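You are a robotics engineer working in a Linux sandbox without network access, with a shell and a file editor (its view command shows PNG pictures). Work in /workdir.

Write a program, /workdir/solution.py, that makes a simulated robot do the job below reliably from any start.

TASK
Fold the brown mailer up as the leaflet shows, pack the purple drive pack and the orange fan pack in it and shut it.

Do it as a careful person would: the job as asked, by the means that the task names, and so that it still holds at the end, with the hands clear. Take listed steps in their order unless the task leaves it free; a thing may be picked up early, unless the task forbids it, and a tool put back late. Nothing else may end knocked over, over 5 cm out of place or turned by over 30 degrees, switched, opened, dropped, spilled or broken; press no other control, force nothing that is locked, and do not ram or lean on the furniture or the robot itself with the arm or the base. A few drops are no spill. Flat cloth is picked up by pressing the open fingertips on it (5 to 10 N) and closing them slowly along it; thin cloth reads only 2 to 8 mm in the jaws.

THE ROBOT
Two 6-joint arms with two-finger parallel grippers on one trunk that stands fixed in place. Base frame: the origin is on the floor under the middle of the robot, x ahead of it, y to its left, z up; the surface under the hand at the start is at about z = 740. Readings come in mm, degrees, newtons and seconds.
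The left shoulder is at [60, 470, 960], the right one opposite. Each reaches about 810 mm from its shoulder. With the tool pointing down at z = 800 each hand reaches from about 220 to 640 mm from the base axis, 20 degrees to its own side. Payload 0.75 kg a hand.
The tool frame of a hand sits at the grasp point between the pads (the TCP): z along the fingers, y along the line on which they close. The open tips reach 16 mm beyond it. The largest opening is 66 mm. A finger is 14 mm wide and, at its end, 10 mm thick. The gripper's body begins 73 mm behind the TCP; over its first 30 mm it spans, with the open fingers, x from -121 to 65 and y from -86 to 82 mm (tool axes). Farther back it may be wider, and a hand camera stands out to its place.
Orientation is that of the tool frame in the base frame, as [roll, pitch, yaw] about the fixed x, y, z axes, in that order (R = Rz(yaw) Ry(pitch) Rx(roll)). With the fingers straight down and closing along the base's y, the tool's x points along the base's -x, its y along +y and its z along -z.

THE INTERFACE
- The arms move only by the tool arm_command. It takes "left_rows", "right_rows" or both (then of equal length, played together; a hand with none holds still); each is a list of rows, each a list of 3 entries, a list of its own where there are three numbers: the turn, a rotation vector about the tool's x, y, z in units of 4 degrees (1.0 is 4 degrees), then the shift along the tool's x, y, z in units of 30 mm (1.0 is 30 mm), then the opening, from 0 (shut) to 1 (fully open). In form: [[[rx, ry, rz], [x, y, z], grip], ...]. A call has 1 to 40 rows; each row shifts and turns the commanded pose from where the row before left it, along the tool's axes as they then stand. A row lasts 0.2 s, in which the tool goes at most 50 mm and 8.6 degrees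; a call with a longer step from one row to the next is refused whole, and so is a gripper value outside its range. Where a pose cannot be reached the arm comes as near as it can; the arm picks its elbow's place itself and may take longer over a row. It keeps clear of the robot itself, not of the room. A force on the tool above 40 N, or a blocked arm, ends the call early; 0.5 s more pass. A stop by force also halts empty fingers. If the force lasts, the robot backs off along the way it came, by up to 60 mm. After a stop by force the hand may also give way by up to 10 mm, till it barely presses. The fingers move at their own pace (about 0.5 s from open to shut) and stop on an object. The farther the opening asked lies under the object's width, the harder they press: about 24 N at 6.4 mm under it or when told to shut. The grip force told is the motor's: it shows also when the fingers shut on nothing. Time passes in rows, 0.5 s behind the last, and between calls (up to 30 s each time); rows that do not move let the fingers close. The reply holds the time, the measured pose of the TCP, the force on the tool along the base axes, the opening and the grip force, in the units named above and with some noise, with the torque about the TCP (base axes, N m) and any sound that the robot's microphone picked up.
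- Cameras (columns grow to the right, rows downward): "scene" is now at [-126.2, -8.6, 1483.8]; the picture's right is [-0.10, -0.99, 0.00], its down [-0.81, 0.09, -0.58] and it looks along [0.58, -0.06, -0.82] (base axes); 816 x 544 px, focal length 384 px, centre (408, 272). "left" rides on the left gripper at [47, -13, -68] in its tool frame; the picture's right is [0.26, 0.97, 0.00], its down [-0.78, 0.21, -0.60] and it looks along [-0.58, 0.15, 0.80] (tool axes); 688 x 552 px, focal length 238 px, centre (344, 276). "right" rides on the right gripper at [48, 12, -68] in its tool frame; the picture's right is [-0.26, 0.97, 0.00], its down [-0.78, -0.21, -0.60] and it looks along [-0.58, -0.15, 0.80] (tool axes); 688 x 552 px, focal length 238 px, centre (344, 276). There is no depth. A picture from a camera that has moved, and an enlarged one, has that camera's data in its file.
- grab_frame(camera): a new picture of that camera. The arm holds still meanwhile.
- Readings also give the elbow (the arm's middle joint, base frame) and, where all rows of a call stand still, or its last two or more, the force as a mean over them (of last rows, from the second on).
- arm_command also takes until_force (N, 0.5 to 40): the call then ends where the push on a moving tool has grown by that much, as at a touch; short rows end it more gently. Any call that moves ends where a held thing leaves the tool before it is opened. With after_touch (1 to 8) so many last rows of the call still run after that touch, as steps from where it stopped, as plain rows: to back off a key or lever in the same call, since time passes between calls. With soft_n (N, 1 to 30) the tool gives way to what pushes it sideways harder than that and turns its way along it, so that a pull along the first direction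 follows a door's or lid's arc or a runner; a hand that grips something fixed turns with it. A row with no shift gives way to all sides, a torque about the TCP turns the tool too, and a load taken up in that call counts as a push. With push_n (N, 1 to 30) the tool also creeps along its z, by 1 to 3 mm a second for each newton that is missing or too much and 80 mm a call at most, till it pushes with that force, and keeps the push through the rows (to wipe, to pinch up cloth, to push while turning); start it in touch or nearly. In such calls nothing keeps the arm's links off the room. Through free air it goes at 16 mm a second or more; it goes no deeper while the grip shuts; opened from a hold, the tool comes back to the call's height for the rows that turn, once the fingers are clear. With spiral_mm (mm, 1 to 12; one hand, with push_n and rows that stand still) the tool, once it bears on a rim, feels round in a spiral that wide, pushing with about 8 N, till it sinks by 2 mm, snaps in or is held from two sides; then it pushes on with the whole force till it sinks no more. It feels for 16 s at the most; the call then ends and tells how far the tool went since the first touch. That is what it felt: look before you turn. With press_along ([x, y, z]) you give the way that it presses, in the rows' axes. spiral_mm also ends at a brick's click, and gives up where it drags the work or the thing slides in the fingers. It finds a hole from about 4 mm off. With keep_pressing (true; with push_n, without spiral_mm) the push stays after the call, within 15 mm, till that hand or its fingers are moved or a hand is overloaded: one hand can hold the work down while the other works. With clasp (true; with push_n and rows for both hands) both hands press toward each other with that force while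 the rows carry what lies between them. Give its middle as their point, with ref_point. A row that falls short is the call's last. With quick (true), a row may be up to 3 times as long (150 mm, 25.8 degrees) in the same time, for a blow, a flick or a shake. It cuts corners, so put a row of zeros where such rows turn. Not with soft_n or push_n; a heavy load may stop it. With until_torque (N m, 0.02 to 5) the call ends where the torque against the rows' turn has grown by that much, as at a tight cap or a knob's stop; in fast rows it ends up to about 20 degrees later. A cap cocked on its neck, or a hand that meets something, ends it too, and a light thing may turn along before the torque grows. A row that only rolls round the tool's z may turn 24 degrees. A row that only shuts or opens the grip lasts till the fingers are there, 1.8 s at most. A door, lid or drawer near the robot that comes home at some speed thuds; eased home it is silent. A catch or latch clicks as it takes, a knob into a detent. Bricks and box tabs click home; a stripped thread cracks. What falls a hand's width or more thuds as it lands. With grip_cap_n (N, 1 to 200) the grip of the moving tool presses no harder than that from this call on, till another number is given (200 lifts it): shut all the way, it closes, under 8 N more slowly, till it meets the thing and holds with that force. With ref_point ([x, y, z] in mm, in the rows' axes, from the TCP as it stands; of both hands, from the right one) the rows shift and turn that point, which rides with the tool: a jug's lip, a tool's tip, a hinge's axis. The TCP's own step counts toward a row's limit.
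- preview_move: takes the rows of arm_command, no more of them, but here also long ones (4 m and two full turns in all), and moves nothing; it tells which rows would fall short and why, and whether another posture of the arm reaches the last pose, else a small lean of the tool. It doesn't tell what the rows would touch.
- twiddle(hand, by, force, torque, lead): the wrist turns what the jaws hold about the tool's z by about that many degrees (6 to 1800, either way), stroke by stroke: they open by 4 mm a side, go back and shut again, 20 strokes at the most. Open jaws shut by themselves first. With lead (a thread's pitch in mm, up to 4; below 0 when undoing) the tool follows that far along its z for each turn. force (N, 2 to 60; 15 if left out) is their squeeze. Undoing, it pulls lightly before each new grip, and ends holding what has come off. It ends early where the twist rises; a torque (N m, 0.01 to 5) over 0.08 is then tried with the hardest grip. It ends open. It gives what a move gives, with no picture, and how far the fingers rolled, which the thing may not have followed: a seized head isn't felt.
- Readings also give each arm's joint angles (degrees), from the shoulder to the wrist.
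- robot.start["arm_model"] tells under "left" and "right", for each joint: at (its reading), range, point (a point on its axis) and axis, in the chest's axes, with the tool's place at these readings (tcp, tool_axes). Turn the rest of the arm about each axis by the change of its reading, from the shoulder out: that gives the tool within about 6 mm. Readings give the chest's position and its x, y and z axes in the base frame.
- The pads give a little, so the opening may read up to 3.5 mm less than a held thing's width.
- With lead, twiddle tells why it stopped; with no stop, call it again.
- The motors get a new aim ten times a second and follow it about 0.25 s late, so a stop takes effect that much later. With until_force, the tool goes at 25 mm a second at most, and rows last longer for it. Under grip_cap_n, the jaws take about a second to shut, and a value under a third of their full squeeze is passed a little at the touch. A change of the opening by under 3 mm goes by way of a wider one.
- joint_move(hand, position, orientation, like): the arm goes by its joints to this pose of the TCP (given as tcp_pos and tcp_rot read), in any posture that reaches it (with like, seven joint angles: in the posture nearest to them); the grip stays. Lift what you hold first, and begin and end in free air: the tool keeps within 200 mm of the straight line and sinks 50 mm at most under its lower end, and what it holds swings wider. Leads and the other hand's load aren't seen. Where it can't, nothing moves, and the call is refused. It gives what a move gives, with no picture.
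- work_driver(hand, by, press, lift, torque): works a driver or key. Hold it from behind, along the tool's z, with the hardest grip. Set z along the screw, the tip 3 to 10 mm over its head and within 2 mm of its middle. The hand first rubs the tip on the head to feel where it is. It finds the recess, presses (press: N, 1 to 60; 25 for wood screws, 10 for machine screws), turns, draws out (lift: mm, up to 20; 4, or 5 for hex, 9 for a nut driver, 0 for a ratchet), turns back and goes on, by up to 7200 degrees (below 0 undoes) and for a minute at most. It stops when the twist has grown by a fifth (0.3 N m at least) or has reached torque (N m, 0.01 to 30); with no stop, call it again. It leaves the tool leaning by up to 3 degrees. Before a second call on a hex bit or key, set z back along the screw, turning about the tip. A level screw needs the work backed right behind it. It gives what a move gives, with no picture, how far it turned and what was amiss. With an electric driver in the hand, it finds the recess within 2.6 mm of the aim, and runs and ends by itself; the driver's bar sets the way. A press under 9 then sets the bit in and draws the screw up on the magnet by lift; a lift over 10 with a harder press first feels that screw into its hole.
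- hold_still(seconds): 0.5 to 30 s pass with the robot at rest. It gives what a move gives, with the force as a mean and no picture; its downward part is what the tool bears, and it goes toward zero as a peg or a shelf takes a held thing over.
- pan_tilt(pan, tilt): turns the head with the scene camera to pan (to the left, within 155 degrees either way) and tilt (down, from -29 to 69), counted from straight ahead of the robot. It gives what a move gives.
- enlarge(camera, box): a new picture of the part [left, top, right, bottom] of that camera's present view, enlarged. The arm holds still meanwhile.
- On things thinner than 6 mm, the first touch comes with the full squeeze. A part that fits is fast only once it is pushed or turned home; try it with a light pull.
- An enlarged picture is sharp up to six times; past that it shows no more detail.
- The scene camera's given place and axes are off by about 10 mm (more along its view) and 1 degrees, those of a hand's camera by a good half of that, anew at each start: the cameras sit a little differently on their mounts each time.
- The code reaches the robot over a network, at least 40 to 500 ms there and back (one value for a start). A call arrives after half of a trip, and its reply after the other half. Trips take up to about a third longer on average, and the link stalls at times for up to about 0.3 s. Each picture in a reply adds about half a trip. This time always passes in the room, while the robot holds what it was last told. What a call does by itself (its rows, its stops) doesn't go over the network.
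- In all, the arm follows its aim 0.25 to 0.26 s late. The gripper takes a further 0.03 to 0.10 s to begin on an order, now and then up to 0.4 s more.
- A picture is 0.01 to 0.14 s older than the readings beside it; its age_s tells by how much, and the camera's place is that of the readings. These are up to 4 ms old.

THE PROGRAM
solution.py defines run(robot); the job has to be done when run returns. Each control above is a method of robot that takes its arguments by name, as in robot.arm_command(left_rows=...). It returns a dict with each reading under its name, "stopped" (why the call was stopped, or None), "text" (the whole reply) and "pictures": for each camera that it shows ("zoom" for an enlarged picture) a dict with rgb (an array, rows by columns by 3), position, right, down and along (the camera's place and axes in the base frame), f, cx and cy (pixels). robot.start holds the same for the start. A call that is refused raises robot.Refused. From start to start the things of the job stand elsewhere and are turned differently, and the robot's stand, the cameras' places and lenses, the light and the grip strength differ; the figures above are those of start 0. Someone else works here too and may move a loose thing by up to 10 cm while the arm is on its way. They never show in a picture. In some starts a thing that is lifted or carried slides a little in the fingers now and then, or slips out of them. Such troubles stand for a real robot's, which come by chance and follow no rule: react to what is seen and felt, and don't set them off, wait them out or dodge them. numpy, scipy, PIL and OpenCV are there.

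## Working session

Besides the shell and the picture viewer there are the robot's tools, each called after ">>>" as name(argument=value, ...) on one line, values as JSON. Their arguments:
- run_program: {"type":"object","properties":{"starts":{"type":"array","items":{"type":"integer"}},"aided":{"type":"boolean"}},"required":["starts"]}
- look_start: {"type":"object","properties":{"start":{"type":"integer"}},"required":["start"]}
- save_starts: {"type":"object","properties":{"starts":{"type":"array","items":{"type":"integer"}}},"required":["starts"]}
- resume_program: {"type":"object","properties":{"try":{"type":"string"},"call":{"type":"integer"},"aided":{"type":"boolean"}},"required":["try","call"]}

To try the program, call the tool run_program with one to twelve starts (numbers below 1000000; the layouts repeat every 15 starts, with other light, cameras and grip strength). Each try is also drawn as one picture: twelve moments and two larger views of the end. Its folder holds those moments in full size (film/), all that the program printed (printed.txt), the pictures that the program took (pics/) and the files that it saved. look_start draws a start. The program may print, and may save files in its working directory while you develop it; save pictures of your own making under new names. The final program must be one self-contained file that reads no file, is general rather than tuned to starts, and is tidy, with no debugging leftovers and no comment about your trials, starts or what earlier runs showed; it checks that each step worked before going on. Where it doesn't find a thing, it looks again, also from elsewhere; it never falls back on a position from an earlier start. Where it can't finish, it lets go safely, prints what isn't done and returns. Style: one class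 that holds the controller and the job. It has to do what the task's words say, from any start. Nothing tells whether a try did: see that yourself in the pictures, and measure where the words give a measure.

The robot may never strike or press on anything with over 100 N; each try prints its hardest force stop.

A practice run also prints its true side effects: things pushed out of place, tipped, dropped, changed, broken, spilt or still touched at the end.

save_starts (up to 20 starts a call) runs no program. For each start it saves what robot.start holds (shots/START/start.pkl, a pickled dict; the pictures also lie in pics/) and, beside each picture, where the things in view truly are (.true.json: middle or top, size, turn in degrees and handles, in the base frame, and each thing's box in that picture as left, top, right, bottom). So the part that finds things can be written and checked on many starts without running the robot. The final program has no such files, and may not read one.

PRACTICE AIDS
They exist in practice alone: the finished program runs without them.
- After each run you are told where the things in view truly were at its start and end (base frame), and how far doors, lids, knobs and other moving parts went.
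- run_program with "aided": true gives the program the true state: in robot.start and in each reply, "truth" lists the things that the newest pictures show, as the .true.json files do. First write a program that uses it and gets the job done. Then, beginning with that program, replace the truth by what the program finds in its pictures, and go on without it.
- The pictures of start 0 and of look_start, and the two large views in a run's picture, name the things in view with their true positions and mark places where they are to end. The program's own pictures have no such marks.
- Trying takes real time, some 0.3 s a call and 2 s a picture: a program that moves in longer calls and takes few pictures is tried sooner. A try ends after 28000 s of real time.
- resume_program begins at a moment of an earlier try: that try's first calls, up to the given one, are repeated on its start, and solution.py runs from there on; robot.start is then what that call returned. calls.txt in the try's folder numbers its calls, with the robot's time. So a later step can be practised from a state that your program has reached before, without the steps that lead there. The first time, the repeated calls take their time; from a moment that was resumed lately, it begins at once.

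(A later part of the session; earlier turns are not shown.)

```bash
cd /workdir; cat src/f_move.py; python3 dev/sides.py 057 | head -60; cat dev/harness.py; cat dev/mk2.sh
```

```text
    # ---------------------------------------------------------------- moving

    def call(self, name, **arguments):
        try:
            reply = getattr(self.robot, name)(**arguments)
        except self.robot.Refused as refusal:
            raise Failed(f'{name} was refused ({refusal})') from refusal
        self.reading.update(reply)
        self.clicks += 'click' in reply['text']
        return reply

    def take_readings(self):
        """Both hands aim at where they stand, as they do after a stop."""
        for hand in HANDS:
            self.sent[hand], self.aim[hand], self.load[hand] = self.read_pose(hand), self.joints(hand), np.zeros(3)

    def led(self, hand, q, sliding, push):
        """Where the motors must aim to bring the soft joints to q against weight, friction and a push."""
        p, R, points, axes = self.forward(hand, q)
        stretch = vec(1, np.linalg.norm((points[4] - points[0])[:2]) / 1000)
        torques = np.cross(axes, p + TIP * R[:, 2] - points) @ push / 1000
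        return q + self.trim[hand] + stretch @ SAG + stretch @ FRICTION * sliding + GIVE * torques

    def settle(self, hand):
        """A move by the joints on the spot: after it the commanded pose is known exactly."""
        q = self.led(hand, self.aim[hand], 0, self.load[hand])
        p, R = self.forward(hand, q)[:2]
        self.call('joint_move', hand=hand, position=list(p), like=list(np.insert(q, 2, 0)),
                  orientation=list(Rotation.from_matrix(R).as_euler('xyz', degrees=True)))
        self.sent[hand] = p, R

    def frame(self):
        return vec(*self.x[:2], TABLE), turn(Z, self.x[2])

    def error(self, hand):
        return self.x[OFFSET[hand]] + self.x[PLAY[hand]]

    def pose_at(self, hand, q):
        """The fingertips' true place and axes at these joint readings."""
        origin, axes = self.frame()
        p, R = self.forward(hand, q + self.error(hand))[:2]
        return (p + TIP * R[:, 2] - origin) @ axes, axes.T @ R

    def tip(self, hand):
        return self.pose_at(hand, self.joints(hand))[0]

    def aimed(self, hand):
        return self.pose_at(hand, self.aim[hand])

    def lag(self, hand):
        """How far the fingertips are off their aim."""
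        return self.tip(hand) - self.aimed(hand)[0]

    def solve(self, hand, p, R, near=None):
        """The joint readings that put the fingertips there, or None.

        On a way on from the joints near, the hand may lean or roll a little off where the arm's range ends.
        """
        origin, axes = self.frame()
        p, R = origin + axes @ p, axes @ R
        if near is not None:
            arm = p - (WRIST + TIP) * R[:, 2] - (60, 470 * SIDE[hand], 960)
            length = np.linalg.norm(arm)
            short = np.clip(length - 606 * cos(max(12 - np.degrees(arm[2] / length), 9)), 0, 35)
            R = turn(np.cross(R[:, 2], arm / length), np.degrees(short / (WRIST + TIP))) @ R
        q = self.inverse(hand, p - TIP * R[:, 2], R)
        if q is None:
            return None
        q -= self.error(hand)
        if near is not None:
            roll = near[5] + (q[5] - near[5] + 180) % 360 - 180
            q[5] = roll - np.clip(roll - np.clip(roll, LOW[5], HIGH[5]), -10, 10)
        return q if (q >= LOW - 1e-6).all() and (q <= HIGH + 1e-6).all() else None

    @staticmethod
    def body(hand, grip):
        """The hand as boxes in its tool frame: lower and upper corners."""
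        y, w = -13 * SIDE[hand], grip / 2
        boxes = [(-22, 27, -80, 80, -98, -73), (-42, 18, -23, 23, -135, -95), (-121, -70, -22, 22, -138, -95),
                 (-75, -40, -22, 22, -135, -112), (25, 64, y - 13, y + 13, -92, -68), (-30, 30, -30, 30, -230, -135)]
        for x, y, low, high in ((8, 11, -2, 16), (14, 16, -20, -2), (21, 22, -38, -20), (28, 27, -73, -38)):
            boxes += [(-x, x, w, w + y, low, high), (-x, x, -w - y, -w, low, high)]
        return vec(*boxes)[:, ::2], vec(*boxes)[:, 1::2]

    def body_points(self, hand, grip):
        low, high = self.body(hand, grip)
        grid = np.mgrid[0:1:3j, 0:1:7j, 0:1:3j].reshape(3, -1).T
        return (low[:, None] + grid * (high - low)[:, None]).reshape(-1, 3)

    def clearance(self, joints, grips):
        """The gap between the two hands."""
        poses = {hand: self.forward(hand, joints[hand] + self.error(hand))[:2] for hand in HANDS}
        gap = np.inf
        if np.linalg.norm(poses['left'][0] - poses['right'][0]) < 400:
            for hand, other in OTHER.items():
                points = self.body_points(hand, grips[hand]) @ poses[hand][1].T + poses[hand][0]
                points = (points - poses[other][0]) @ poses[other][1]
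                low, high = self.body(other, grips[other])
                outside = np.maximum(0, np.maximum(low[:, None] - points, points - high[:, None]))
                gap = min(gap, np.linalg.norm(outside, axis=2).min())
        return gap

    def solve_clear(self, hand, p, R, near, push):
        """As solve, with the hand leaning away from the robot's trunk as far as it must."""
        for lean in np.arange(0, 19, 1.5):
            q = self.solve(hand, p, turn(V, lean) @ R, near)
            if q is None:
                break
            place, axes = self.forward(hand, self.led(hand, q, 0, push))[:2]
            x, _, z = (self.body_points(hand, JAWS) @ axes.T + place).T
            if np.maximum(x - TRUNK_X, z - TRUNK_Z).min() > 0:
                break
        return q

    def move(self, paths, pace=20.0, least=1):
        """Takes each hand through its list of (place, axes, opening, push); what is None or left out stays."""
        axes = self.frame()[1]
        now = {hand: [*self.aimed(hand), self.grip[hand], self.load[hand] @ axes] for hand in paths}
        tracks = {hand: [] for hand in paths}
        for k in range(max(map(len, paths.values()))):
            goals, count = {}, least
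            for hand, path in paths.items():
                given = (*path[min(k, len(path) - 1)], None, None, None)
                goals[hand] = [old if new is None else np.array(new, float) for old, new in zip(now[hand], given)]
                count = max(count, np.linalg.norm(goals[hand][0] - now[hand][0]) / pace,
                            np.linalg.norm(rotvec(now[hand][1].T @ goals[hand][1])) / min(6.5, 2 + pace / 2))
            count = int(np.ceil(count))
            for hand, (p, R, grip, push) in goals.items():
                p0, R0, grip0, push0 = now[hand]
                for t in np.arange(1, count + 1) / count:
                    near = tracks[hand][-1][0] if tracks[hand] else self.aim[hand]
                    load = axes @ (push0 + t * (push - push0))
                    q = self.solve_clear(hand, p0 + t * (p - p0), R0 @ turn(t * rotvec(R0.T @ R)), near, load)
                    if q is None:
                        raise Failed(f'the {hand} hand cannot reach {np.round(p)}')
                    tracks[hand].append((q, grip0 + t * (grip - grip0), load))
            now = goals
        self.play(tracks)

    def go(self, hand, *path, pace=20.0, least=1):
        self.move({hand: path}, pace, least)

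    def play(self, tracks):
        """Sends tracks of (joints, opening, push)."""
        steps = len(next(iter(tracks.values())))
        gap = self.clearance(self.aim, self.grip)
        for k in range(steps):
            joints = {**self.aim, **{hand: track[k][0] for hand, track in tracks.items()}}
            if self.clearance(joints, {**self.grip, **{hand: track[k][1] for hand, track in tracks.items()}}) < min(2, gap):
                raise Failed('the hands would meet')
        rows = {hand + '_rows': [] for hand in tracks}
        for hand, track in tracks.items():
            trailing = self.joints(hand)
            for k, (q, grip, push) in enumerate(track + 3 * track[-1:]):
                sliding = np.clip((q - trailing) / 0.02, -1, 1) * (k < steps + 2)
                trailing = trailing + 0.4 * (q - trailing)
                p, R = self.forward(hand, self.led(hand, q, sliding, push))[:2]
                p0, R0 = self.sent[hand]
                spin, shift = rotvec(R0.T @ R), (p - p0) @ R0
                spin *= 8.5 / max(np.linalg.norm(spin), 8.5)
                shift *= 49 / max(np.linalg.norm(shift), 49)
                rows[hand + '_rows'].append([list(spin / 4), list(shift / 30), float(np.clip(grip / JAWS, 0, 1))])
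                self.sent[hand] = p0 + R0 @ shift, R0 @ turn(spin)
            self.aim[hand], self.grip[hand], self.load[hand] = track[-1]
        short = False
        for k in range(0, steps + 3, 40):
            reply = self.call('arm_command', **{name: part[k:k + 40] for name, part in rows.items()})
            stopped, short = reply['stopped'], short or 'out of reach' in reply['text']
            if stopped:
                idle = {hand: (self.aim[hand], self.load[hand]) for hand in HANDS if hand not in tracks}
                self.take_readings()
                row = re.search(r'row (\d+).*left the tool', stopped)
                if not row:
                    raise Failed(f'a hand was stopped ({stopped})')
                for hand in HANDS:
                    self.aim[hand], self.load[hand] = idle.get(hand, (self.aim[hand], self.load[hand]))
                    self.settle(hand)
                return self.play({hand: track[min(k + int(row[1]), steps - 1):] for hand, track in tracks.items()})
        for hand in tracks if short else ():
            self.sent[hand] = self.read_pose(hand)
            self.settle(hand)

    def squeeze(self, hand, opening, rows=2):
        """Moves the fingers alone, which no sudden giving of the card can stop."""
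        self.grip[hand] = opening
        self.call('arm_command', **{hand + '_rows': rows * [[[0, 0, 0], [0, 0, 0], opening / JAWS]]})

    def pinch(self, hand):
        self.squeeze(hand, 0, 3)
        if self.reading[hand + '_gripper_width'] < 0.4:
            raise Failed(f'the {hand} fingers missed the card')

    def let_up(self, hand):
        """Takes the push off before the fingertips move, so that they drag nothing along."""
        self.go(hand, (None, None, None, 2 * Z), (self.aimed(hand)[0] + 6 * Z, None, None, 0 * Z), least=3)
        self.doubt(POSE, (3, 3, 1))

    def room(self, hand, q, grip):
        """The gap between a hand, with what it holds, and the mailer."""
        Rs, ts = self.placed(self.x)
        p, R = self.forward(hand, q + self.error(hand))[:2]
        points = (np.einsum('nij,nj->ni', Rs[self.skin[0]], self.skin[1]) + ts[self.skin[0]] - p) @ R
        low, high = self.body(hand, grip)
        if self.held[hand]:
            half = vec(*PACKS[self.held[hand]]) * (0.5, 0.5, 1)
            low, high = np.vstack([low, TIP * Z - half]), np.vstack([high, TIP * Z + half])
        return np.linalg.norm(np.maximum(0, np.maximum(low[:, None] - points, points - high[:, None])), axis=2).min()

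    def route(self, hand, places, first, last):
        """Joints along straight lines through places, as the wrist turns by its joints from first to last; or None."""
        lengths = np.cumsum(np.r_[0, np.linalg.norm(np.diff(places, axis=0), axis=1) + 1])
        count = int(max(np.abs(last - first).sum() / 9, np.abs(last - first).max() / 6, lengths[-1] / 30)) + 2
        route = []
        for t in np.arange(1, count + 1) / count:
            q = first + t * (last - first)
            place = vec(*[np.interp(t * lengths[-1], lengths, k) for k in np.transpose(places)])
            straight = self.solve(hand, place, self.pose_at(hand, q)[1], q)
            if straight is None and len(places) > 2:
                return None
            route.append(q if straight is None else straight)
        return route

    def travel(self, hand, p, R, grip=None, over=120):
        """Up to a height, across by a way that is clear of the mailer, and down to a pose."""
        if self.load[hand].any():
            self.let_up(hand)
        p, (p0, R0) = vec(*p), self.aimed(hand)
        grip = self.grip[hand] if grip is None else grip
        first, last = (place + max(0, over - place[2]) * Z for place in (p0, p))
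        ends = self.solve(hand, first, R0, self.aim[hand]), self.solve(hand, last, R, np.zeros(6))
        if ends[0] is None or ends[1] is None:
            raise Failed(f'the {hand} hand cannot reach {np.round(p)}')
        wanted, best = min(20, *(self.room(hand, q, grip) - 2 for q in ends)), (-1, None)
        for detour in ((), [(-20, 230, 130)], [(-20, 150, 200)], [(-50, 100, 130), (0, 280, 130)], [(-20, 60, 240)], [(140, 260, 150)]):
            detour = sorted((vec(*place) * (1, SIDE[hand], 1) for place in detour), key=lambda place: np.linalg.norm(place - first))
            route = self.route(hand, [first, *detour, last], *ends)
            gap = min(self.room(hand, q, max(grip, self.grip[hand])) for q in route) if route else -1
            best = max(best, (gap, route), key=lambda option: option[0])
            if gap >= wanted:
                break
        if best[0] < min(wanted, 4):
            raise Failed(f'the {hand} hand has no clear way to {np.round(p)}')
        if p0[2] < over:
            self.go(hand, (first,), pace=30)
        self.play({hand: [(q, grip, np.zeros(3)) for q in best[1]]})
        if np.linalg.norm(self.lag(hand)) > 8:
            self.settle(hand)
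        self.learn_trim(hand)
        if p[2] < over:
            self.go(hand, (p,), pace=25)
            self.learn_trim(hand)

    def learn_trim(self, hand):
        """In free air, what the joints fall short of their aim is led by from now on."""
        self.trim[hand] = np.clip(self.trim[hand] + 0.4 * np.clip(self.aim[hand] - self.joints(hand), -0.6, 0.6), -1.5, 1.5)

    def park(self, hand, over=120):
        """Out of the head camera's way, beside the work."""
        origin, axes = self.frame()
        place = (vec(330, 390 * SIDE[hand], 980) - origin) @ axes
        if np.linalg.norm(self.aimed(hand)[0] - place) > 20:
            self.travel(hand, place, axes.T @ down(0, 0), over=over)

    def let_go(self):
        """From wherever a step has ended: frees the card, draws each hand back along its fingers and parks it."""
        hands = sorted(HANDS, key=lambda hand: hand == self.holder)
        self.holder = None
        self.doubt(FOLDS, 2 * self.slack[FOLDS])
        for hand in hands:
            with suppress(Failed):
                if self.load[hand].any():
                    self.go(hand, (None, None, None, 0 * Z), least=3)
                width = self.reading[hand + '_gripper_width']
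                if width > 0.4 and not self.held[hand]:
                    self.go(hand, (None, None, min(width + 40, JAWS)), least=4)
                p, R = self.aimed(hand)
                if p[2] < 220:
                    self.go(hand, (p - 20 * R[:, 2] + 5 * Z,), pace=5)
                    self.go(hand, (p - 100 * R[:, 2] + 5 * Z,), pace=12)
        for hand in hands:
            with suppress(Failed):
                self.settle(hand)
                self.park(hand)
057 37 left    B=85 F=85 t=92 i=4 be=110 fe=91 e=[ 1.3 -0.8  1.7] sq=(71, 109, 85, 85) click 1 
057 37 right   B=88 F=85 t=95 i=3 be=94 fe=105 e=[-1.6 -0.2 -0.6] sq=(72, 108, 88, 87) click 1 
057 41 left    B=88 F=84 t=87 i=10 be=90 fe=103 e=[ 1.1 -3.1  1.6] sq=(73, 108, 88, 86) click 1 
057 41 right   B=88 F=86 t=91 i=17 be=105 fe=88 e=[-0.5  2.9 -1.8] sq=(72, 108, 88, 86) click 1 
057 44 left    B=92 F=82 t=66 i=33 be=97 fe=92 e=[1.8 4.9 2.9] sq=(66, 112, 92, 87) click None left tab did not click home
057 44 left+   B=91 F=87 t=34 i=82 be=130 fe=119 e=[ 1.1 -2.3  4.1] sq=None click None left fingers are caught on the s
057 44 left++  B=91 F=88 t=51 i=64 be=115 fe=87 e=[ 0.7 -0.6  3.8] sq=(53, 128, 91, 88) click None left tab did not click home
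057 44 left+++ B=91 F=88 t=29 i=88 be=125 fe=119 e=[ 0.7 -2.2  4. ] sq=(54, 125, 91, 88) click None left tab did not click home
057 44 left++++ B=91 F=88 t=31 i=87 be=129 fe=120 e=[ 0.7 -2.2  4.2] sq=(57, 123, 91, 88) click None left outer fold stands at 51 deg
057 45 left    B=92 F=83 t=79 i=33 be=94 fe=100 e=[ 0.7 -2.7  1.5] sq=(72, 108, 92, 86) click 1 
057 45 right   B=87 F=86 t=86 i=20 be=96 fe=93 e=[ 0.3 -0.2 -0.2] sq=(71, 109, 87, 86) click 1 
057 46 left    B=85 F=81 t=85 i=14 be=92 fe=101 e=[-1.2 -1.4  1.4] sq=(72, 108, 85, 83) click 1 
057 46 right   B=90 F=83 t=96 i=3 be=90 fe=109 e=[-0.7  0.4 -0.6] sq=(72, 108, 90, 87) click 1 
057 47 left    B=88 F=82 t=88 i=36 be=94 fe=89 e=[ 0.  -2.5  0.1] sq=(72, 108, 88, 85) click 1 
057 47 right   B=88 F=85 t=98 i=-1 be=95 fe=113 e=[-1.   2.6 -0.7] sq=(72, 108, 90, 87) click 1 
057 48 left    B=90 F=82 t=89 i=12 be=96 fe=102 e=[ 0.4 -1.   2.3] sq=(72, 108, 88, 86) click 1 
057 48 right   B=88 F=86 t=97 i=6 be=96 fe=101 e=[-0.8  1.5 -1. ] sq=(72, 109, 86, 86) click 1 
057 49 left    B=90 F=82 t=81 i=21 be=92 fe=94 e=[ 0.1 -2.3  1.1] sq=(72, 109, 90, 85) click 1 
057 49 right   B=90 F=85 t=94 i=8 be=96 fe=107 e=[-0.2  0.1 -1. ] sq=(72, 108, 90, 85) click 1 
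057 50 left    B=87 F=85 t=90 i=9 be=96 fe=105 e=[ 0.3 -1.9  0.7] sq=(72, 108, 87, 85) click 1 
057 50 right   B=90 F=85 t=94 i=5 be=96 fe=104 e=[0.1 0.1 0.5] sq=(72, 108, 90, 87) click 1 
057 51 left    B=91 F=82 t=82 i=20 be=96 fe=100 e=[ 0.6 -1.3  1.1] sq=(72, 108, 91, 84) click 1 
057 51 right   B=91 F=84 t=94 i=7 be=94 fe=99 e=[-0.3  0.7  0.9] sq=(71, 109, 91, 87) click 1 
057 53 left    B=90 F=82 t=80 i=26 be=92 fe=94 e=[ 1.2  0.  -0.8] sq=(72, 108, 90, 85) click 1 
057 53 right   B=90 F=85 t=93 i=7 be=95 fe=101 e=[0.4 0.9 1. ] sq=(72, 108, 90, 85) click 1 
057 59 left    B=92 F=86 t=94 i=2 be=96 fe=113 e=[ 0.8 -2.6  0.9] sq=(72, 108, 92, 86) click 1 
057 59 right   B=92 F=86 t=92 i=12 be=93 fe=102 e=[-1.5  0.3 -0.5] sq=(72, 108, 90, 86) click 1 


# ======================================================================== dev harness
import pickle, copy, base64, traceback, time
np.set_printoptions(precision=1, suppress=True, linewidth=160)
LOG = open('log.txt', 'w')
def log(*a): print(*a, file=LOG, flush=True)
SHORT = {'front wall': 'front', 'back wall': 'back', 'lid': 'lid', 'tuck flap': 'tuck'}
for sn in HANDS:
    for n, k in (('front ear', 'front ear'), ('back ear', 'back ear'), ('outer wall', 'outer'), ('wall top', 'top'), ('inner wall', 'inner'), ('lid wing', 'wing')): SHORT[sn + ' ' + n] = sn + ' ' + k
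def abbr(n): return {'front': 'F', 'back': 'B'}.get(n, n if ' ' not in n else n[0].upper() + ''.join(w[0] for w in n.split()[1:]))
def _failed(self, *a): Exception.__init__(self, *a); log('   !! Failed:', Dev.n, *a)
Failed.__init__ = _failed
class Dev(MailerJob):
    shown = {}; n = 0; CK = {}; verbose = True; T = {}; last = None; nv = 0; VIEWS = []; A = {}; Q = []
    def call(self, name, **a):
        Dev.n += 1; r = super().call(name, **a)
        for l in r['text'].split('\n'):
            if any(w in l for w in ('sound', 'heard', 'short', 'click', 'thud')): log('   !!', Dev.n, l[:150])
        if r['stopped']: log('   !! stop', Dev.n, r['stopped'][:150])
        for t in r.get('truth', []):
            o = Dev.T.get(t['name'])
            if o and 'centre' in t and 'now' not in t and 'pack' in t['name'] and not any(self.held.values()) and np.linalg.norm(np.subtract(o['centre'], t['centre'])) > 4: log('   !! moved', Dev.n, t['name'], o['centre'], t['centre'])
            Dev.T[t['name']] = t
        return r
    def truth(self):
        o = []; A = {}
        for t in self.reading.get('truth', []):
            if t['name'] == 'brown mailer':
                o.append(f"base{np.round((vec(*t['centre']) - self.frame()[0]) @ self.frame()[1]).astype(int)} {(t['yaw'] + 90 - self.x[2] + 180) % 360 - 180:.0f}" + (f" tilt{t['tilt']}" if t['tilt'] else ''))
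            elif 'now' in t and t['name'][13:] in SHORT: A[SHORT[t['name'][13:]]] = t['now']
        self.A = {**self.A, **A}
        return ' '.join(o + [f'{abbr(n)}={A[n]:.0f}' for n in self.names if n in A and abs(A[n] - Dev.shown.get(n, 0)) > 1.9 and not Dev.shown.update({n: A[n]})])
    def tell(self, hs=()):
        o = f'#{Dev.n}'
        for h in hs:
            p = self.aimed(h)[0]
            o += f" {h[0]}{np.round(p).astype(int)} e{self.tip(h) - p} F{np.round(vec(*self.reading[h + '_contact_force']) @ self.frame()[1]).astype(int)} w{self.reading[h + '_gripper_width']:.1f}"
        for h in HANDS:
            if hs and h not in hs and self.load[h].any():
                F = np.round(vec(*self.reading[h + '_contact_force']) @ self.frame()[1]).astype(int); e = np.round(self.tip(h) - self.aimed(h)[0]).astype(int)
                o0 = getattr(self, 'oldH', np.zeros(6))
                if np.abs(np.r_[e * 1.5, F] - o0).max() > 3.5: o += f' H{e}{F}'.replace('  ', ' '); self.oldH = np.r_[e * 1.5, F]
        t = self.truth()
        if hs or t != Dev.last: log(o, '|', t if t != Dev.last else '')
        Dev.last = t
    def play(self, tracks):
        try:
            super().play(tracks)
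            for h, t in tracks.items():
                if not self.load[h].any(): Dev.Q.append((Dev.n, h, np.array([k[0] for k in t]), self.joints(h), self.trim[h] + np.zeros(6), getattr(self, 'quiet', 0)))
        finally:
            if self.verbose and not getattr(self, 'quiet', 0): self.tell(tracks)
    def squeeze(self, h, *a, **k):
        super().squeeze(h, *a, **k)
        if self.verbose: self.tell([h])
    def travel(self, *a, **k):
        self.quiet = getattr(self, 'quiet', 0) + 1
        try: super().travel(*a, **k)
        finally: self.quiet -= 1
    def clearance(self, *a):
        c = super().clearance(*a)
        if c < 8 and c < getattr(self, 'minc', 99) - 1: self.minc = c; log('   clearance', round(c, 1), 'at', Dev.n)
        return c
    def support(self, *a):
        self.sup = super().support(*a); return self.sup
    def keep(self, view, **k):
        cv2.imwrite(f'v{Dev.nv:03d}.jpg', view['rgb'][:, :, ::-1], [1, 97])
        Dev.VIEWS.append(dict({k: v for k, v in view.items() if k not in ('rgb', 'layers')}, white=dict(self.white), i=Dev.nv, x=self.x.copy(), A=dict(self.A), mounts=self.mounts, aim=dict(self.aim), grip=dict(self.grip), **k))
        pickle.dump(Dev.VIEWS, open('views.pkl', 'wb')); Dev.nv += 1
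    def fit(self, view, least=.5):
        x0, P0 = self.x.copy(), self.P.copy(); self.sup = np.zeros((2, 1)); ok = super().fit(view, least); f, n = self.sup.sum(1)
        t = self.truth(); Dev.last = t
        est = ' '.join(f'{abbr(n)}={self.angle(n):.0f}' for n in self.names[1:] if abs(self.angle(n) - self.A.get(n, 0)) > 4)
        log(f"#{Dev.n} v{Dev.nv} {view['camera']} {f / (n + 4):.2f}/{n:.0f}{'' if ok else ' NOFIT'} pose{self.x[:3]} d{self.x[:3] - x0[:3]} | {t}", '| EST ' + est if est else '')
        self.keep(view, x0=x0, P0=P0)
        return ok
    def scan(self, view, angles):
        a = {n: self.angle(n) for n in angles or ()}; r = super().scan(view, angles)
        if r: log('   scan', *[f'{n} {a[n]:.0f} -> {self.angle(n):.0f}' for n in a])
        return r
    def in_box(self, p): o, M = self.frame(); return (p - o[:2]) @ M[:2, :2]
    def pack_truth(self, name):
        return next((t for n, t in Dev.T.items() if n.startswith(name) and 'centre' in t), None)
    def spot(self, view, name):
        r = super().spot(view, name); t = self.pack_truth(name)
        log(f"#{Dev.n} v{Dev.nv} spot {view['camera']} {name} {r}", f"err {r[:2] - t['centre'][:2]} {(r[2] - t['yaw'] + 45) % 90 - 45:.1f} box{self.in_box(vec(*t['centre'][:2]))} z{t['centre'][2] - TABLE} tilt{t['tilt']}" if t and r is not None else '')
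        self.keep(view, x0=self.x.copy(), P0=self.P.copy())
        return r
    def see_hold(self, hand):
        h0 = self.seat.copy(); super().see_hold(hand); t = self.pack_truth(self.held[hand])
        p, R = self.forward(hand, self.joints(hand) + self.error(hand))[:2]
        log(f'#{Dev.n} see_hold {h0} -> {self.seat}', f"true {(vec(*t['centre']) - p) @ R} tilt{t['tilt']}" if t else '')
    def plan_drag(self):
        r = super().plan_drag(); log('   plan', self.x[:3], r[len(r) // 2], r[-1], 'edge', self.edge); return r
    def fold(self, goals, step, *a):
        def marked(*a): self.mark('_'.join([step.__name__, *[k for k in a if isinstance(k, str)]])); step(*a)
        super().fold(goals, marked, *a)
    def lower_lid(self, h): self.mark('lower_lid'); super().lower_lid(h)
    def tuck_in(self, h): self.mark('tuck_in'); super().tuck_in(h)
    def watch_lid(self, h):
        super().watch_lid(h); log(f"   watch lid {self.angle('lid'):.0f}/{self.A.get('lid')} tuck {self.angle('tuck'):.0f}/{self.A.get('tuck')} holder", self.holder and self.tip(self.holder))
    def pack(self, name): self.mark('pack_' + name); super().pack(name)
    def lay_out(self): self.mark('lay_out'); super().lay_out()
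    def zoom(self, p=(20, 0, 30), r=150):
        o, M = self.frame(); self.picture('scene', o + M @ vec(*p), r); self.tell()
    def see(self, h): self.picture(h); self.tell()
    def wait(self, t): self.call('hold_still', seconds=t); self.tell()
    def cheat(self):
        self.truth()
        for n, a in self.A.items(): self.doubt(self.index(n), 1, a)
    def mark(self, name):
        d = {k: v for k, v in self.__dict__.items() if k in ('x', 'P', 'sent', 'aim', 'load', 'grip', 'white', 'trim', 'held', 'slack', 'mounts', 'A', 'packs', 'whole_scene', 'edge', 'holder', 'clicks', 'things', 'beyond', 'seat')}
        if 'whole_scene' in d: d['whole_scene'] = {k: (v if k != 'rgb' else v.shape) for k, v in d['whole_scene'].items() if k not in ('layers', 'hues')}
        d['reading'] = {k: v for k, v in self.reading.items() if k not in ('pictures', 'arm_model', 'truth', 'text')}
        while name in Dev.CK: name += '+'
        Dev.CK[name] = (Dev.n, copy.deepcopy(d)); pickle.dump(Dev.Q, open('q.pkl', 'wb')); log(f'== {name} call {Dev.n} t={self.reading["time"]:.0f}')
def run(robot):
    if 'RESUME' in globals():
        import zlib
        j = Dev.__new__(Dev); j.robot = robot; j.random = np.random.default_rng(0); j.holder = None; j.clicks = j.effort = 0; j.build_model()
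        sig = lambda r: np.r_[r['left_tcp_pos'], r['right_tcp_pos'], r['time']]
        Dev.n, d = pickle.loads(zlib.decompress(base64.b64decode(RESUME)))
        j.__dict__.update(d); j.reading.update(robot.start)
        j.whole_scene['rgb'] = np.zeros(j.whole_scene['rgb'], 'u1')
    else: j = Dev(robot)
    try: job(j); j.mark('end')
    except Failed as e: log('FAILED', e); print('FAILED', e); j.zoom()
    except Exception: log(traceback.format_exc()); print('CRASH')
# mk2.sh [RUNDIR MARK] < job   -> dev solution.py
cd /workdir; cat src/[a-y]*.py dev/harness.py > solution.py; cat >> solution.py
if [ -n "$1" ]; then python3 -c "
import pickle,base64,sys,glob,zlib
d=sorted(glob.glob('runs/$1*'))[-1]; c=pickle.load(open(d+'/ck.pkl','rb'))['$2']; print('resume',d,'call',c[0],file=sys.stderr)
print('RESUME=',repr(base64.b64encode(zlib.compress(pickle.dumps(c))).decode()))" >> solution.py; fi
python3 -c "import ast;ast.parse(open('solution.py').read())"
```

```bash
cd /workdir; f=$(ls -d runs/057_start44)/log.txt; awk '/== fold_side_left call/,/== fold_side_left\+\+ call/' $f | cut -c1-190
```

```text
== fold_side_left call 244 t=739
#247 v69 left 0.90/79 pose[364.5  14.9  -1.2] d[-0.4  0.9  0.2] | base[-1 -1  1] 0 
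#248 l[  0 228   5] e[-0.5 -0.5  1.5] F[-2  2  0] w0.0 H[0 0 0][ 1 -1 11] | 
#249 l[  0 228   4] e[ 1.1 -1.5  1.8] F[ 0  0 13] w0.0 | base[-2 -1  1] 0
#250 l[  0 222   5] e[ 1.  -1.7  0.2] F[-4 12  6] w0.0 | 
#251 l[  0 222   5] e[ 1.1 -2.1  0.3] F[-1  7  0] w0.0 | base[-1 -1  1] 0
#252 l[  0 195  44] e[1.3 0.5 2. ] F[-2  2  0] w0.0 | base[-1 -1  1] 0 Lt=14 Li=42
#253 l[  0 170  62] e[ 1.  -0.   0.9] F[0 0 0] w0.0 | base[-1 -1  1] 0 Lo=8 Li=60
#254 l[  0 145  79] e[ 1.4 -1.1 -0.1] F[ 2 -1  0] w0.0 | base[-1 -1  2] 0 tilt1 B=92 Lo=27 Li=66
#255 l[  0 115  88] e[ 0.  -1.5  0.9] F[ 0  1 -1] w0.0 | base[-1 -1  1] 0 Lo=49 Li=63
#256 l[  0 100  88] e[-0.2 -1.8  1.1] F[ 2 -2  0] w0.0 | base[-2 -1  1] 0 Lo=59
#257 l[  0 140  95] e[-0.7 -0.3 -0.3] F[-1  1  0] w0.0 | base[-2 -1  1] 0 Lo=44 Lt=8 Li=48
#258 l[  0 210  85] e[-0.4 -1.2  0.2] F[0 1 0] w0.0 | base[-2 -1  1] 0 Lo=26 Lt=4 Li=35
#259 v70 left 0.82/96 pose[364.2  14.6  -1.4] d[-0.3 -0.3 -0.2] | base[-1 -1  1] 0 
#260 l[  0 210  18] e[-1.1  0.4 -1. ] F[ 0  0 -1] w0.0 | 
#261 l[  0 178  19] e[ 0.9 -0.5  0.3] F[-1  0  0] w0.0 | base[-1 -1  1] 0 Lo=24 Li=42
#262 l[  0 150  32] e[ 1.   0.8 -0.1] F[ 0  1 -1] w0.0 | base[-1 -1  1] 0 Lo=44 Lt=7 Li=46
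#263 l[  0 128  43] e[ 1.  -1.6  1.1] F[1 0 0] w0.0 | base[-1 -1  1] 0 Lo=65 Li=38
#264 l[  0 112  48] e[ 0.5 -0.7  0.8] F[ 1 -1 -1] w0.0 | base[-1 -1  1] 0 Lo=82 Lt=4 Li=35
#265 l[  0 110  60] e[ 0.2 -0.3  0.2] F[0 0 0] w0.0 | base[-1 -1  2] 0 tilt1 Lfe=88 Lo=84
#266 l[  0 106  71] e[-1.1  0.9 -1.9] F[ 2 -1 -2] w0.0 | base[-3 -2  4] 1 tilt2
#267 l[ 0 99 71] e[-0.2  1.9 -1.2] F[ 1  1 -2] w0.0 | base[-2 -2  4] 1 tilt3 Lfe=92 Lo=91
#269 l[ 0 96 66] e[1.6 4.2 0.5] F[0 4 3] w0.0 | base[-1 -1  2] 0 tilt1 Lfe=95 Lbe=113 Lt=12
#270 l[ 0 95 62] e[1.9 2.2 2.3] F[-1  6  5] w0.0 | base[ 0 -2  1] 0 tilt1 lid=-26 Lbe=117 Lt=46
#271 l[ 0 95 61] e[1.5 2.  0. ] F[ 2  3 11] w0.0 | base[ 0 -2  1] 0 Lbe=109 Lt=61
#272 l[ 0 92 58] e[1.6 4.8 2.5] F[-3 14 24] w0.0 | base[ 0 -2  1] 0 Lfe=92 Lbe=102 Lt=66 Li=33
#273 l[ 0 92 58] e[1.8 4.9 2.9] F[-2  7 22] w0.0 | base[ 0 -2  1] 0 Lbe=97
#275 l[ 0 92 58] e[1.8 4.1 3.6] F[-2  6 10] w0.0 | base[ 0 -2  1] 0
#276 l[ 0 90 67] e[ 1.6  6.1 -3. ] F[-1  5  1] w0.0 | base[ 0 -2  1] 0 Lbe=108 Lt=52
#277 l[  0 128  66] e[-0.3  0.4 -0.9] F[ 1 -1 -1] w66.0 H[ 3 -4 0][ 0 -4 13] | base[ 2 -5  1] 0 Lfe=86 Lbe=97 Lo=71 Li=44
#278 l[  0 123  45] e[ 0.2 -0.2  2.2] F[0 1 0] w66.0 | base[ 2 -4  1] 0 Lo=65 Lt=59 Li=51
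#279 l[  0 104  47] e[2.4 0.5 1.7] F[1 0 3] w52.3 | base[ 2 -4  1] 0 Lfe=124 Lo=77
#280 l[ 0 84 50] e[0.6 0.7 0.1] F[1 0 1] w45.6 | base[ 2 -4  1] 0 F=87 Lfe=88 Lo=81
#281 l[ 0 82 39] e[ 2.9 -0.9  5.9] F[1 1 2] w33.3 | base[ 1 -4  1] 0 Lo=83 Lt=36 Li=90
#282 l[ 0 87 30] e[-0.2 -0.8  2.4] F[ 1 -1  0] w22.5 | base[ 1 -4  1] 0 Lbe=89 Lo=89 Lt=63 Li=95
#283 l[ 0 86 22] e[0.1 0.4 0.4] F[ 1 -1  0] w27.5 | base[ 1 -4  1] 0
#284 l[ 0 87 18] e[-0.3  0.4  0.4] F[-1  1 -2] w25.8 | base[ 1 -3  1] 0 Li=100
#285 l[ 0 94 18] e[-0.2  0.5 -0.5] F[-1  0 -1] w20.1 | base[ 1 -3  1] 0 Li=112
#286 l[ 0 94 18] e[-0.9 -1.2  0.5] F[-1 -2 -1] w5.6 H[0 0 0][ 1 1 10] | base[0 0 1] 0 Lt=66
#287 l[ 0 94 18] e[-1.  -1.2  0.5] F[-1 -2  0] w6.0 | base[0 0 1] 0
#288 l[ 0 94 12] e[-0.8 -1.  -3. ] F[ 2 -5 10] w6.1 | base[0 0 1] 0 Lt=71 Li=109
#289 l[ 0 94 12] e[-3.5  0.6 -3.2] F[ 2 -3 16] w6.2 | base[-2  1  1] 0
#290 l[ 0 94 12] e[-3.1  0.6 -2.2] F[-2  0  0] w6.0 | base[-2  2  2] 0
#291 l[ 0 94 12] e[-2.7  0.8 -2.1] F[-1  0  0] w22.0 | base[-2  2  1] 0 Lt=68 Li=104
#292 l[  0  94 100] e[-0.2 -0.1 -0.4] F[-2  2 -2] w21.9 | base[-2  1  2] 0 Lfe=86 Lo=52 Lt=41 Li=65
#293 l[ 0 95 90] e[-0.2  1.  -0.9] F[1 0 0] w0.0 | base[-2  1  2] 0
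#294 l[ 0 95 64] e[ 0.   0.6 -0.1] F[1 0 2] w0.0 | base[-2  1  1] 0 Lo=50 Lt=44 Li=74
#295 l[ 0 95 61] e[ 0.7 -0.5  0.7] F[ 3 -2 12] w0.0 | base[-2  1  1] 0 Lfe=97 Lbe=94 Lt=41 Li=77
#296 l[ 0 92 58] e[0.8 1.2 3.4] F[-1  8 24] w0.0 | base[-2  1  1] 0 Lfe=104 Lbe=105 Lo=53 Lt=39 Li=80
#297 l[ 0 92 58] e[0.8 0.5 3.9] F[ 1  1 22] w0.0 | base[-2  1  1] 0 Lfe=109 Lbe=114
#299 l[ 0 92 58] e[ 0.8 -0.2  4.2] F[0 0 7] w0.0 | base[-2  1  1] 0 Lfe=111 Lbe=121
#300 l[ 0 90 67] e[-1.6  1.1 -0.7] F[-2  2 -1] w0.0 | base[-2  1  1] 0 Lfe=86 Lbe=97 Li=74
   !! Failed: 300 the left tab did not click home
#301 l[-2 90 92] e[-0.3  0.6  0.8] F[-1  3  0] w0.0 | base[-2  1  1] 0 Li=65
#302 l[ -9  90 172] e[-0.1 -1.1  0.2] F[ 2 -4  0] w0.0 | base[-2  1  1] 0
#303 r[ 70 -67 107] e[-0.5 -0.5 -0.1] F[-1  0  0] w1.6 | base[-2  1  2] 0 tilt1 B=89 lid=-23
#304 r[ 70 -67 107] e[ 0.1  0.3 -0.3] F[ 2  0 -1] w41.4 | base[-2  1  1] 0 B=85
#305 r[ 70 -87 112] e[-1.4 -0.7 -3.5] F[ 0  0 -1] w41.4 | base[-2  1  1] 0
#306 r[  70 -167  112] e[-3.2 -0.6 -3.4] F[-1 -1  0] w41.4 | 
#313 v71 scene 0.78/432 pose[364.1  15.9  -1.9] d[-0.1  1.3 -0.5] | base[-2  0  1] 1 | EST Lfe=95 Lt=70 Li=101
   scan left outer 49 -> 54 left top 70 -> 54 left inner 101 -> 54
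#313 v72 scene 0.84/415 pose[364.   15.8  -1.8] d[-0.1 -0.1  0. ] | base[-2  0  1] 1 | EST Lfe=94 Lt=58 Li=50
#314 v73 spot scene orange None 
#314 v74 spot scene purple [487.9 271.1 156.7] err [ 1.9 -3.9] 3.7 box[113.7 262.9] z8.0 tilt0
== fold_side_left+ call 314 t=920
#317 v75 right 0.65/117 NOFIT pose[364.   15.8  -1.8] d[0. 0. 0.] | base[-2  0  1] 1 | EST Lfe=94 Lt=58 Li=50
#318 v76 scene 0.85/415 pose[363.9  15.7  -1.8] d[-0.1 -0.1  0.1] | base[-2  0  1] 1 | EST Lfe=92 Lt=58 Li=49
#318 v77 right 0.65/117 pose[363.6  14.6  -1.8] d[-0.3 -1.2 -0. ] | base[-2  1  1] 1 | EST Lfe=92 Lt=58 Li=50 Lw=6
#319 r[ 79 -68 104] e[ 0.3 -0.3  1. ] F[0 0 0] w30.0 | 
#320 r[ 79 -68 104] e[ 0.4 -0.3  1.2] F[ 0 -1  1] w1.5 | 
#321 r[ 79 -68 104] e[ 1.4 -0.8  0.4] F[0 0 5] w1.5 | base[-1  1  1] -0
#322 r[ 69 -68 107] e[-0.6 -0.5  0.7] F[ 1  0 12] w1.5 | base[-2  1  1] 1 B=91 lid=-25
#325 v78 left 0.73/94 pose[363.1  12.9  -2.2] d[-0.5 -1.7 -0.4] | base[-1  3  1] 1 | EST Lfe=92 Lt=58 Li=49
#326 l[  0 210  18] e[-0.2  0.8 -1.3] F[-1  0 -1] w0.0 | 
#327 l[  0 178  19] e[ 1.4  0.2 -2. ] F[-1 -1 -1] w0.0 | 
#328 l[  0 150  32] e[ 0.3  0.1 -1.8] F[-1  0  0] w0.0 | 
#329 l[  0 128  43] e[ 1.5 -0.6 -1.3] F[ 1 -1  0] w0.0 | base[-1  3  1] 1 Lo=65
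#330 l[  0 112  48] e[ 1.1  1.3 -1.2] F[-1  1 -1] w0.0 | base[-1  3  1] 1 Lfe=88 Lo=81
#331 l[  0 110  60] e[ 1.1  1.  -0.7] F[ 1 -1 -1] w0.0 | base[-1  3  1] 1 Lo=85
#332 l[  0 106  71] e[ 0.4  0.3 -3.3] F[0 1 0] w0.0 | base[-1  3  2] 1 Lfe=86 Lo=58
#333 l[ 0 99 71] e[ 0.3 -0.2 -0.8] F[0 0 0] w0.0 | base[-1  3  1] 1 Lo=53 Lt=41
#335 l[ 0 96 66] e[ 0.8 -0.2 -0.5] F[-2  1  1] w0.0 | base[-1  3  1] 0 Lt=44 Li=72
#336 l[ 0 95 62] e[ 0.5 -0.8  1.1] F[-2  1  2] w0.0 | base[-1  3  1] 0 Lfe=88
#337 l[ 0 95 61] e[ 0.6 -1.6  1.6] F[-1  2  9] w0.0 | base[-1  3  1] 0 Lfe=96 Lt=40 Li=78
#338 l[ 0 92 58] e[ 1.  -1.7  4. ] F[-1  6 25] w0.0 | base[-1  3  1] 0 Lfe=115 Lbe=124 Lo=58 Lt=37 Li=80
#339 l[ 0 92 58] e[ 1.1 -2.3  4.1] F[ 1 -1 27] w0.0 | base[-1  3  1] 0 Lfe=119 Lbe=130 Lt=34 Li=82
#341 l[ 0 92 58] e[ 0.9 -3.2  4.7] F[0 0 6] w0.0 | base[-1  3  1] 0 Lfe=123 Lbe=134
#342 l[ 0 90 67] e[ 0.2  0.2 -1.5] F[ 0  0 -1] w0.0 | base[-1  3  1] 0 Lfe=86 Lbe=97 Lt=39 Li=75
#343 l[  0 128  66] e[-0.2 -1.2 -2.3] F[-2  1 -1] w65.7 | base[-1  3  1] 0 Lo=39 Lt=44
#344 l[  0 123  45] e[ 2.8 -1.9  3.6] F[0 0 2] w65.7 | base[-1  3  1] 0 Lo=45
#345 l[  0 104  47] e[ 4.6 -0.8  3.4] F[2 2 3] w51.6 | base[-1  3  1] 0 Lfe=141 Lbe=154 Lo=58 Lt=42
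#346 l[ 0 84 50] e[ 2.3  1.1 -0. ] F[0 2 0] w48.6 | base[-1  2  1] 0 F=92 Lfe=138 Lbe=97 Lo=76 Lt=26 Li=88
#347 l[ 0 82 39] e[ 7.1 -0.4 12.8] F[-2  7 14] w43.9 H[ 2 -3 0][ 1 -3 13] | base[1 1 1] 0 Lo=80 Lt=-6 Li=119
   !! Failed: 347 the left fingers are caught on the side wall
#348 l[ 0 82 39] e[-0.7  0.2 -2.9] F[ 1 -1 -1] w65.7 | base[1 1 1] 0 F=88 Lfe=87 Lo=65 Lt=13 Li=68
#349 l[-2 86 63] e[ 0.6  0.7 -1.9] F[ 1  0 -1] w65.7 | base[1 1 1] 0
#350 l[-10 102 141] e[ 0.8 -1.5 -0.7] F[ 1 -1  0] w65.7 | base[1 1 1] 0 Lo=52
#351 r[ 70 -66 107] e[ 0.4 -0.9  1. ] F[-1 -1  2] w1.5 | base[0 4 2] 0 tilt1 B=89 lid=-22
#352 r[ 70 -66 107] e[-1.9 -0.1 -2.6] F[ 1  0 -2] w41.8 | base[0 4 1] 0 B=85
#353 r[ 70 -86 112] e[-1.7 -1.1 -5.7] F[-1  0 -1] w41.8 | base[0 4 1] 0
#354 r[  70 -166  112] e[-0.2 -0.8 -4.1] F[ 0 -1 -1] w41.8 | 
#361 v79 scene 0.83/428 pose[364.3  15.7  -2.5] d[ 1.2  2.7 -0.2] | base[-1  1  1] 0 | EST Lt=52 Li=31
#362 v80 spot scene orange None 
#362 v81 spot scene purple [487.7 269.7 156.7] err [ 1.7 -5.3] 3.7 box[110.4 264.4] z8.0 tilt0
== fold_side_left++ call 362 t=1061
```

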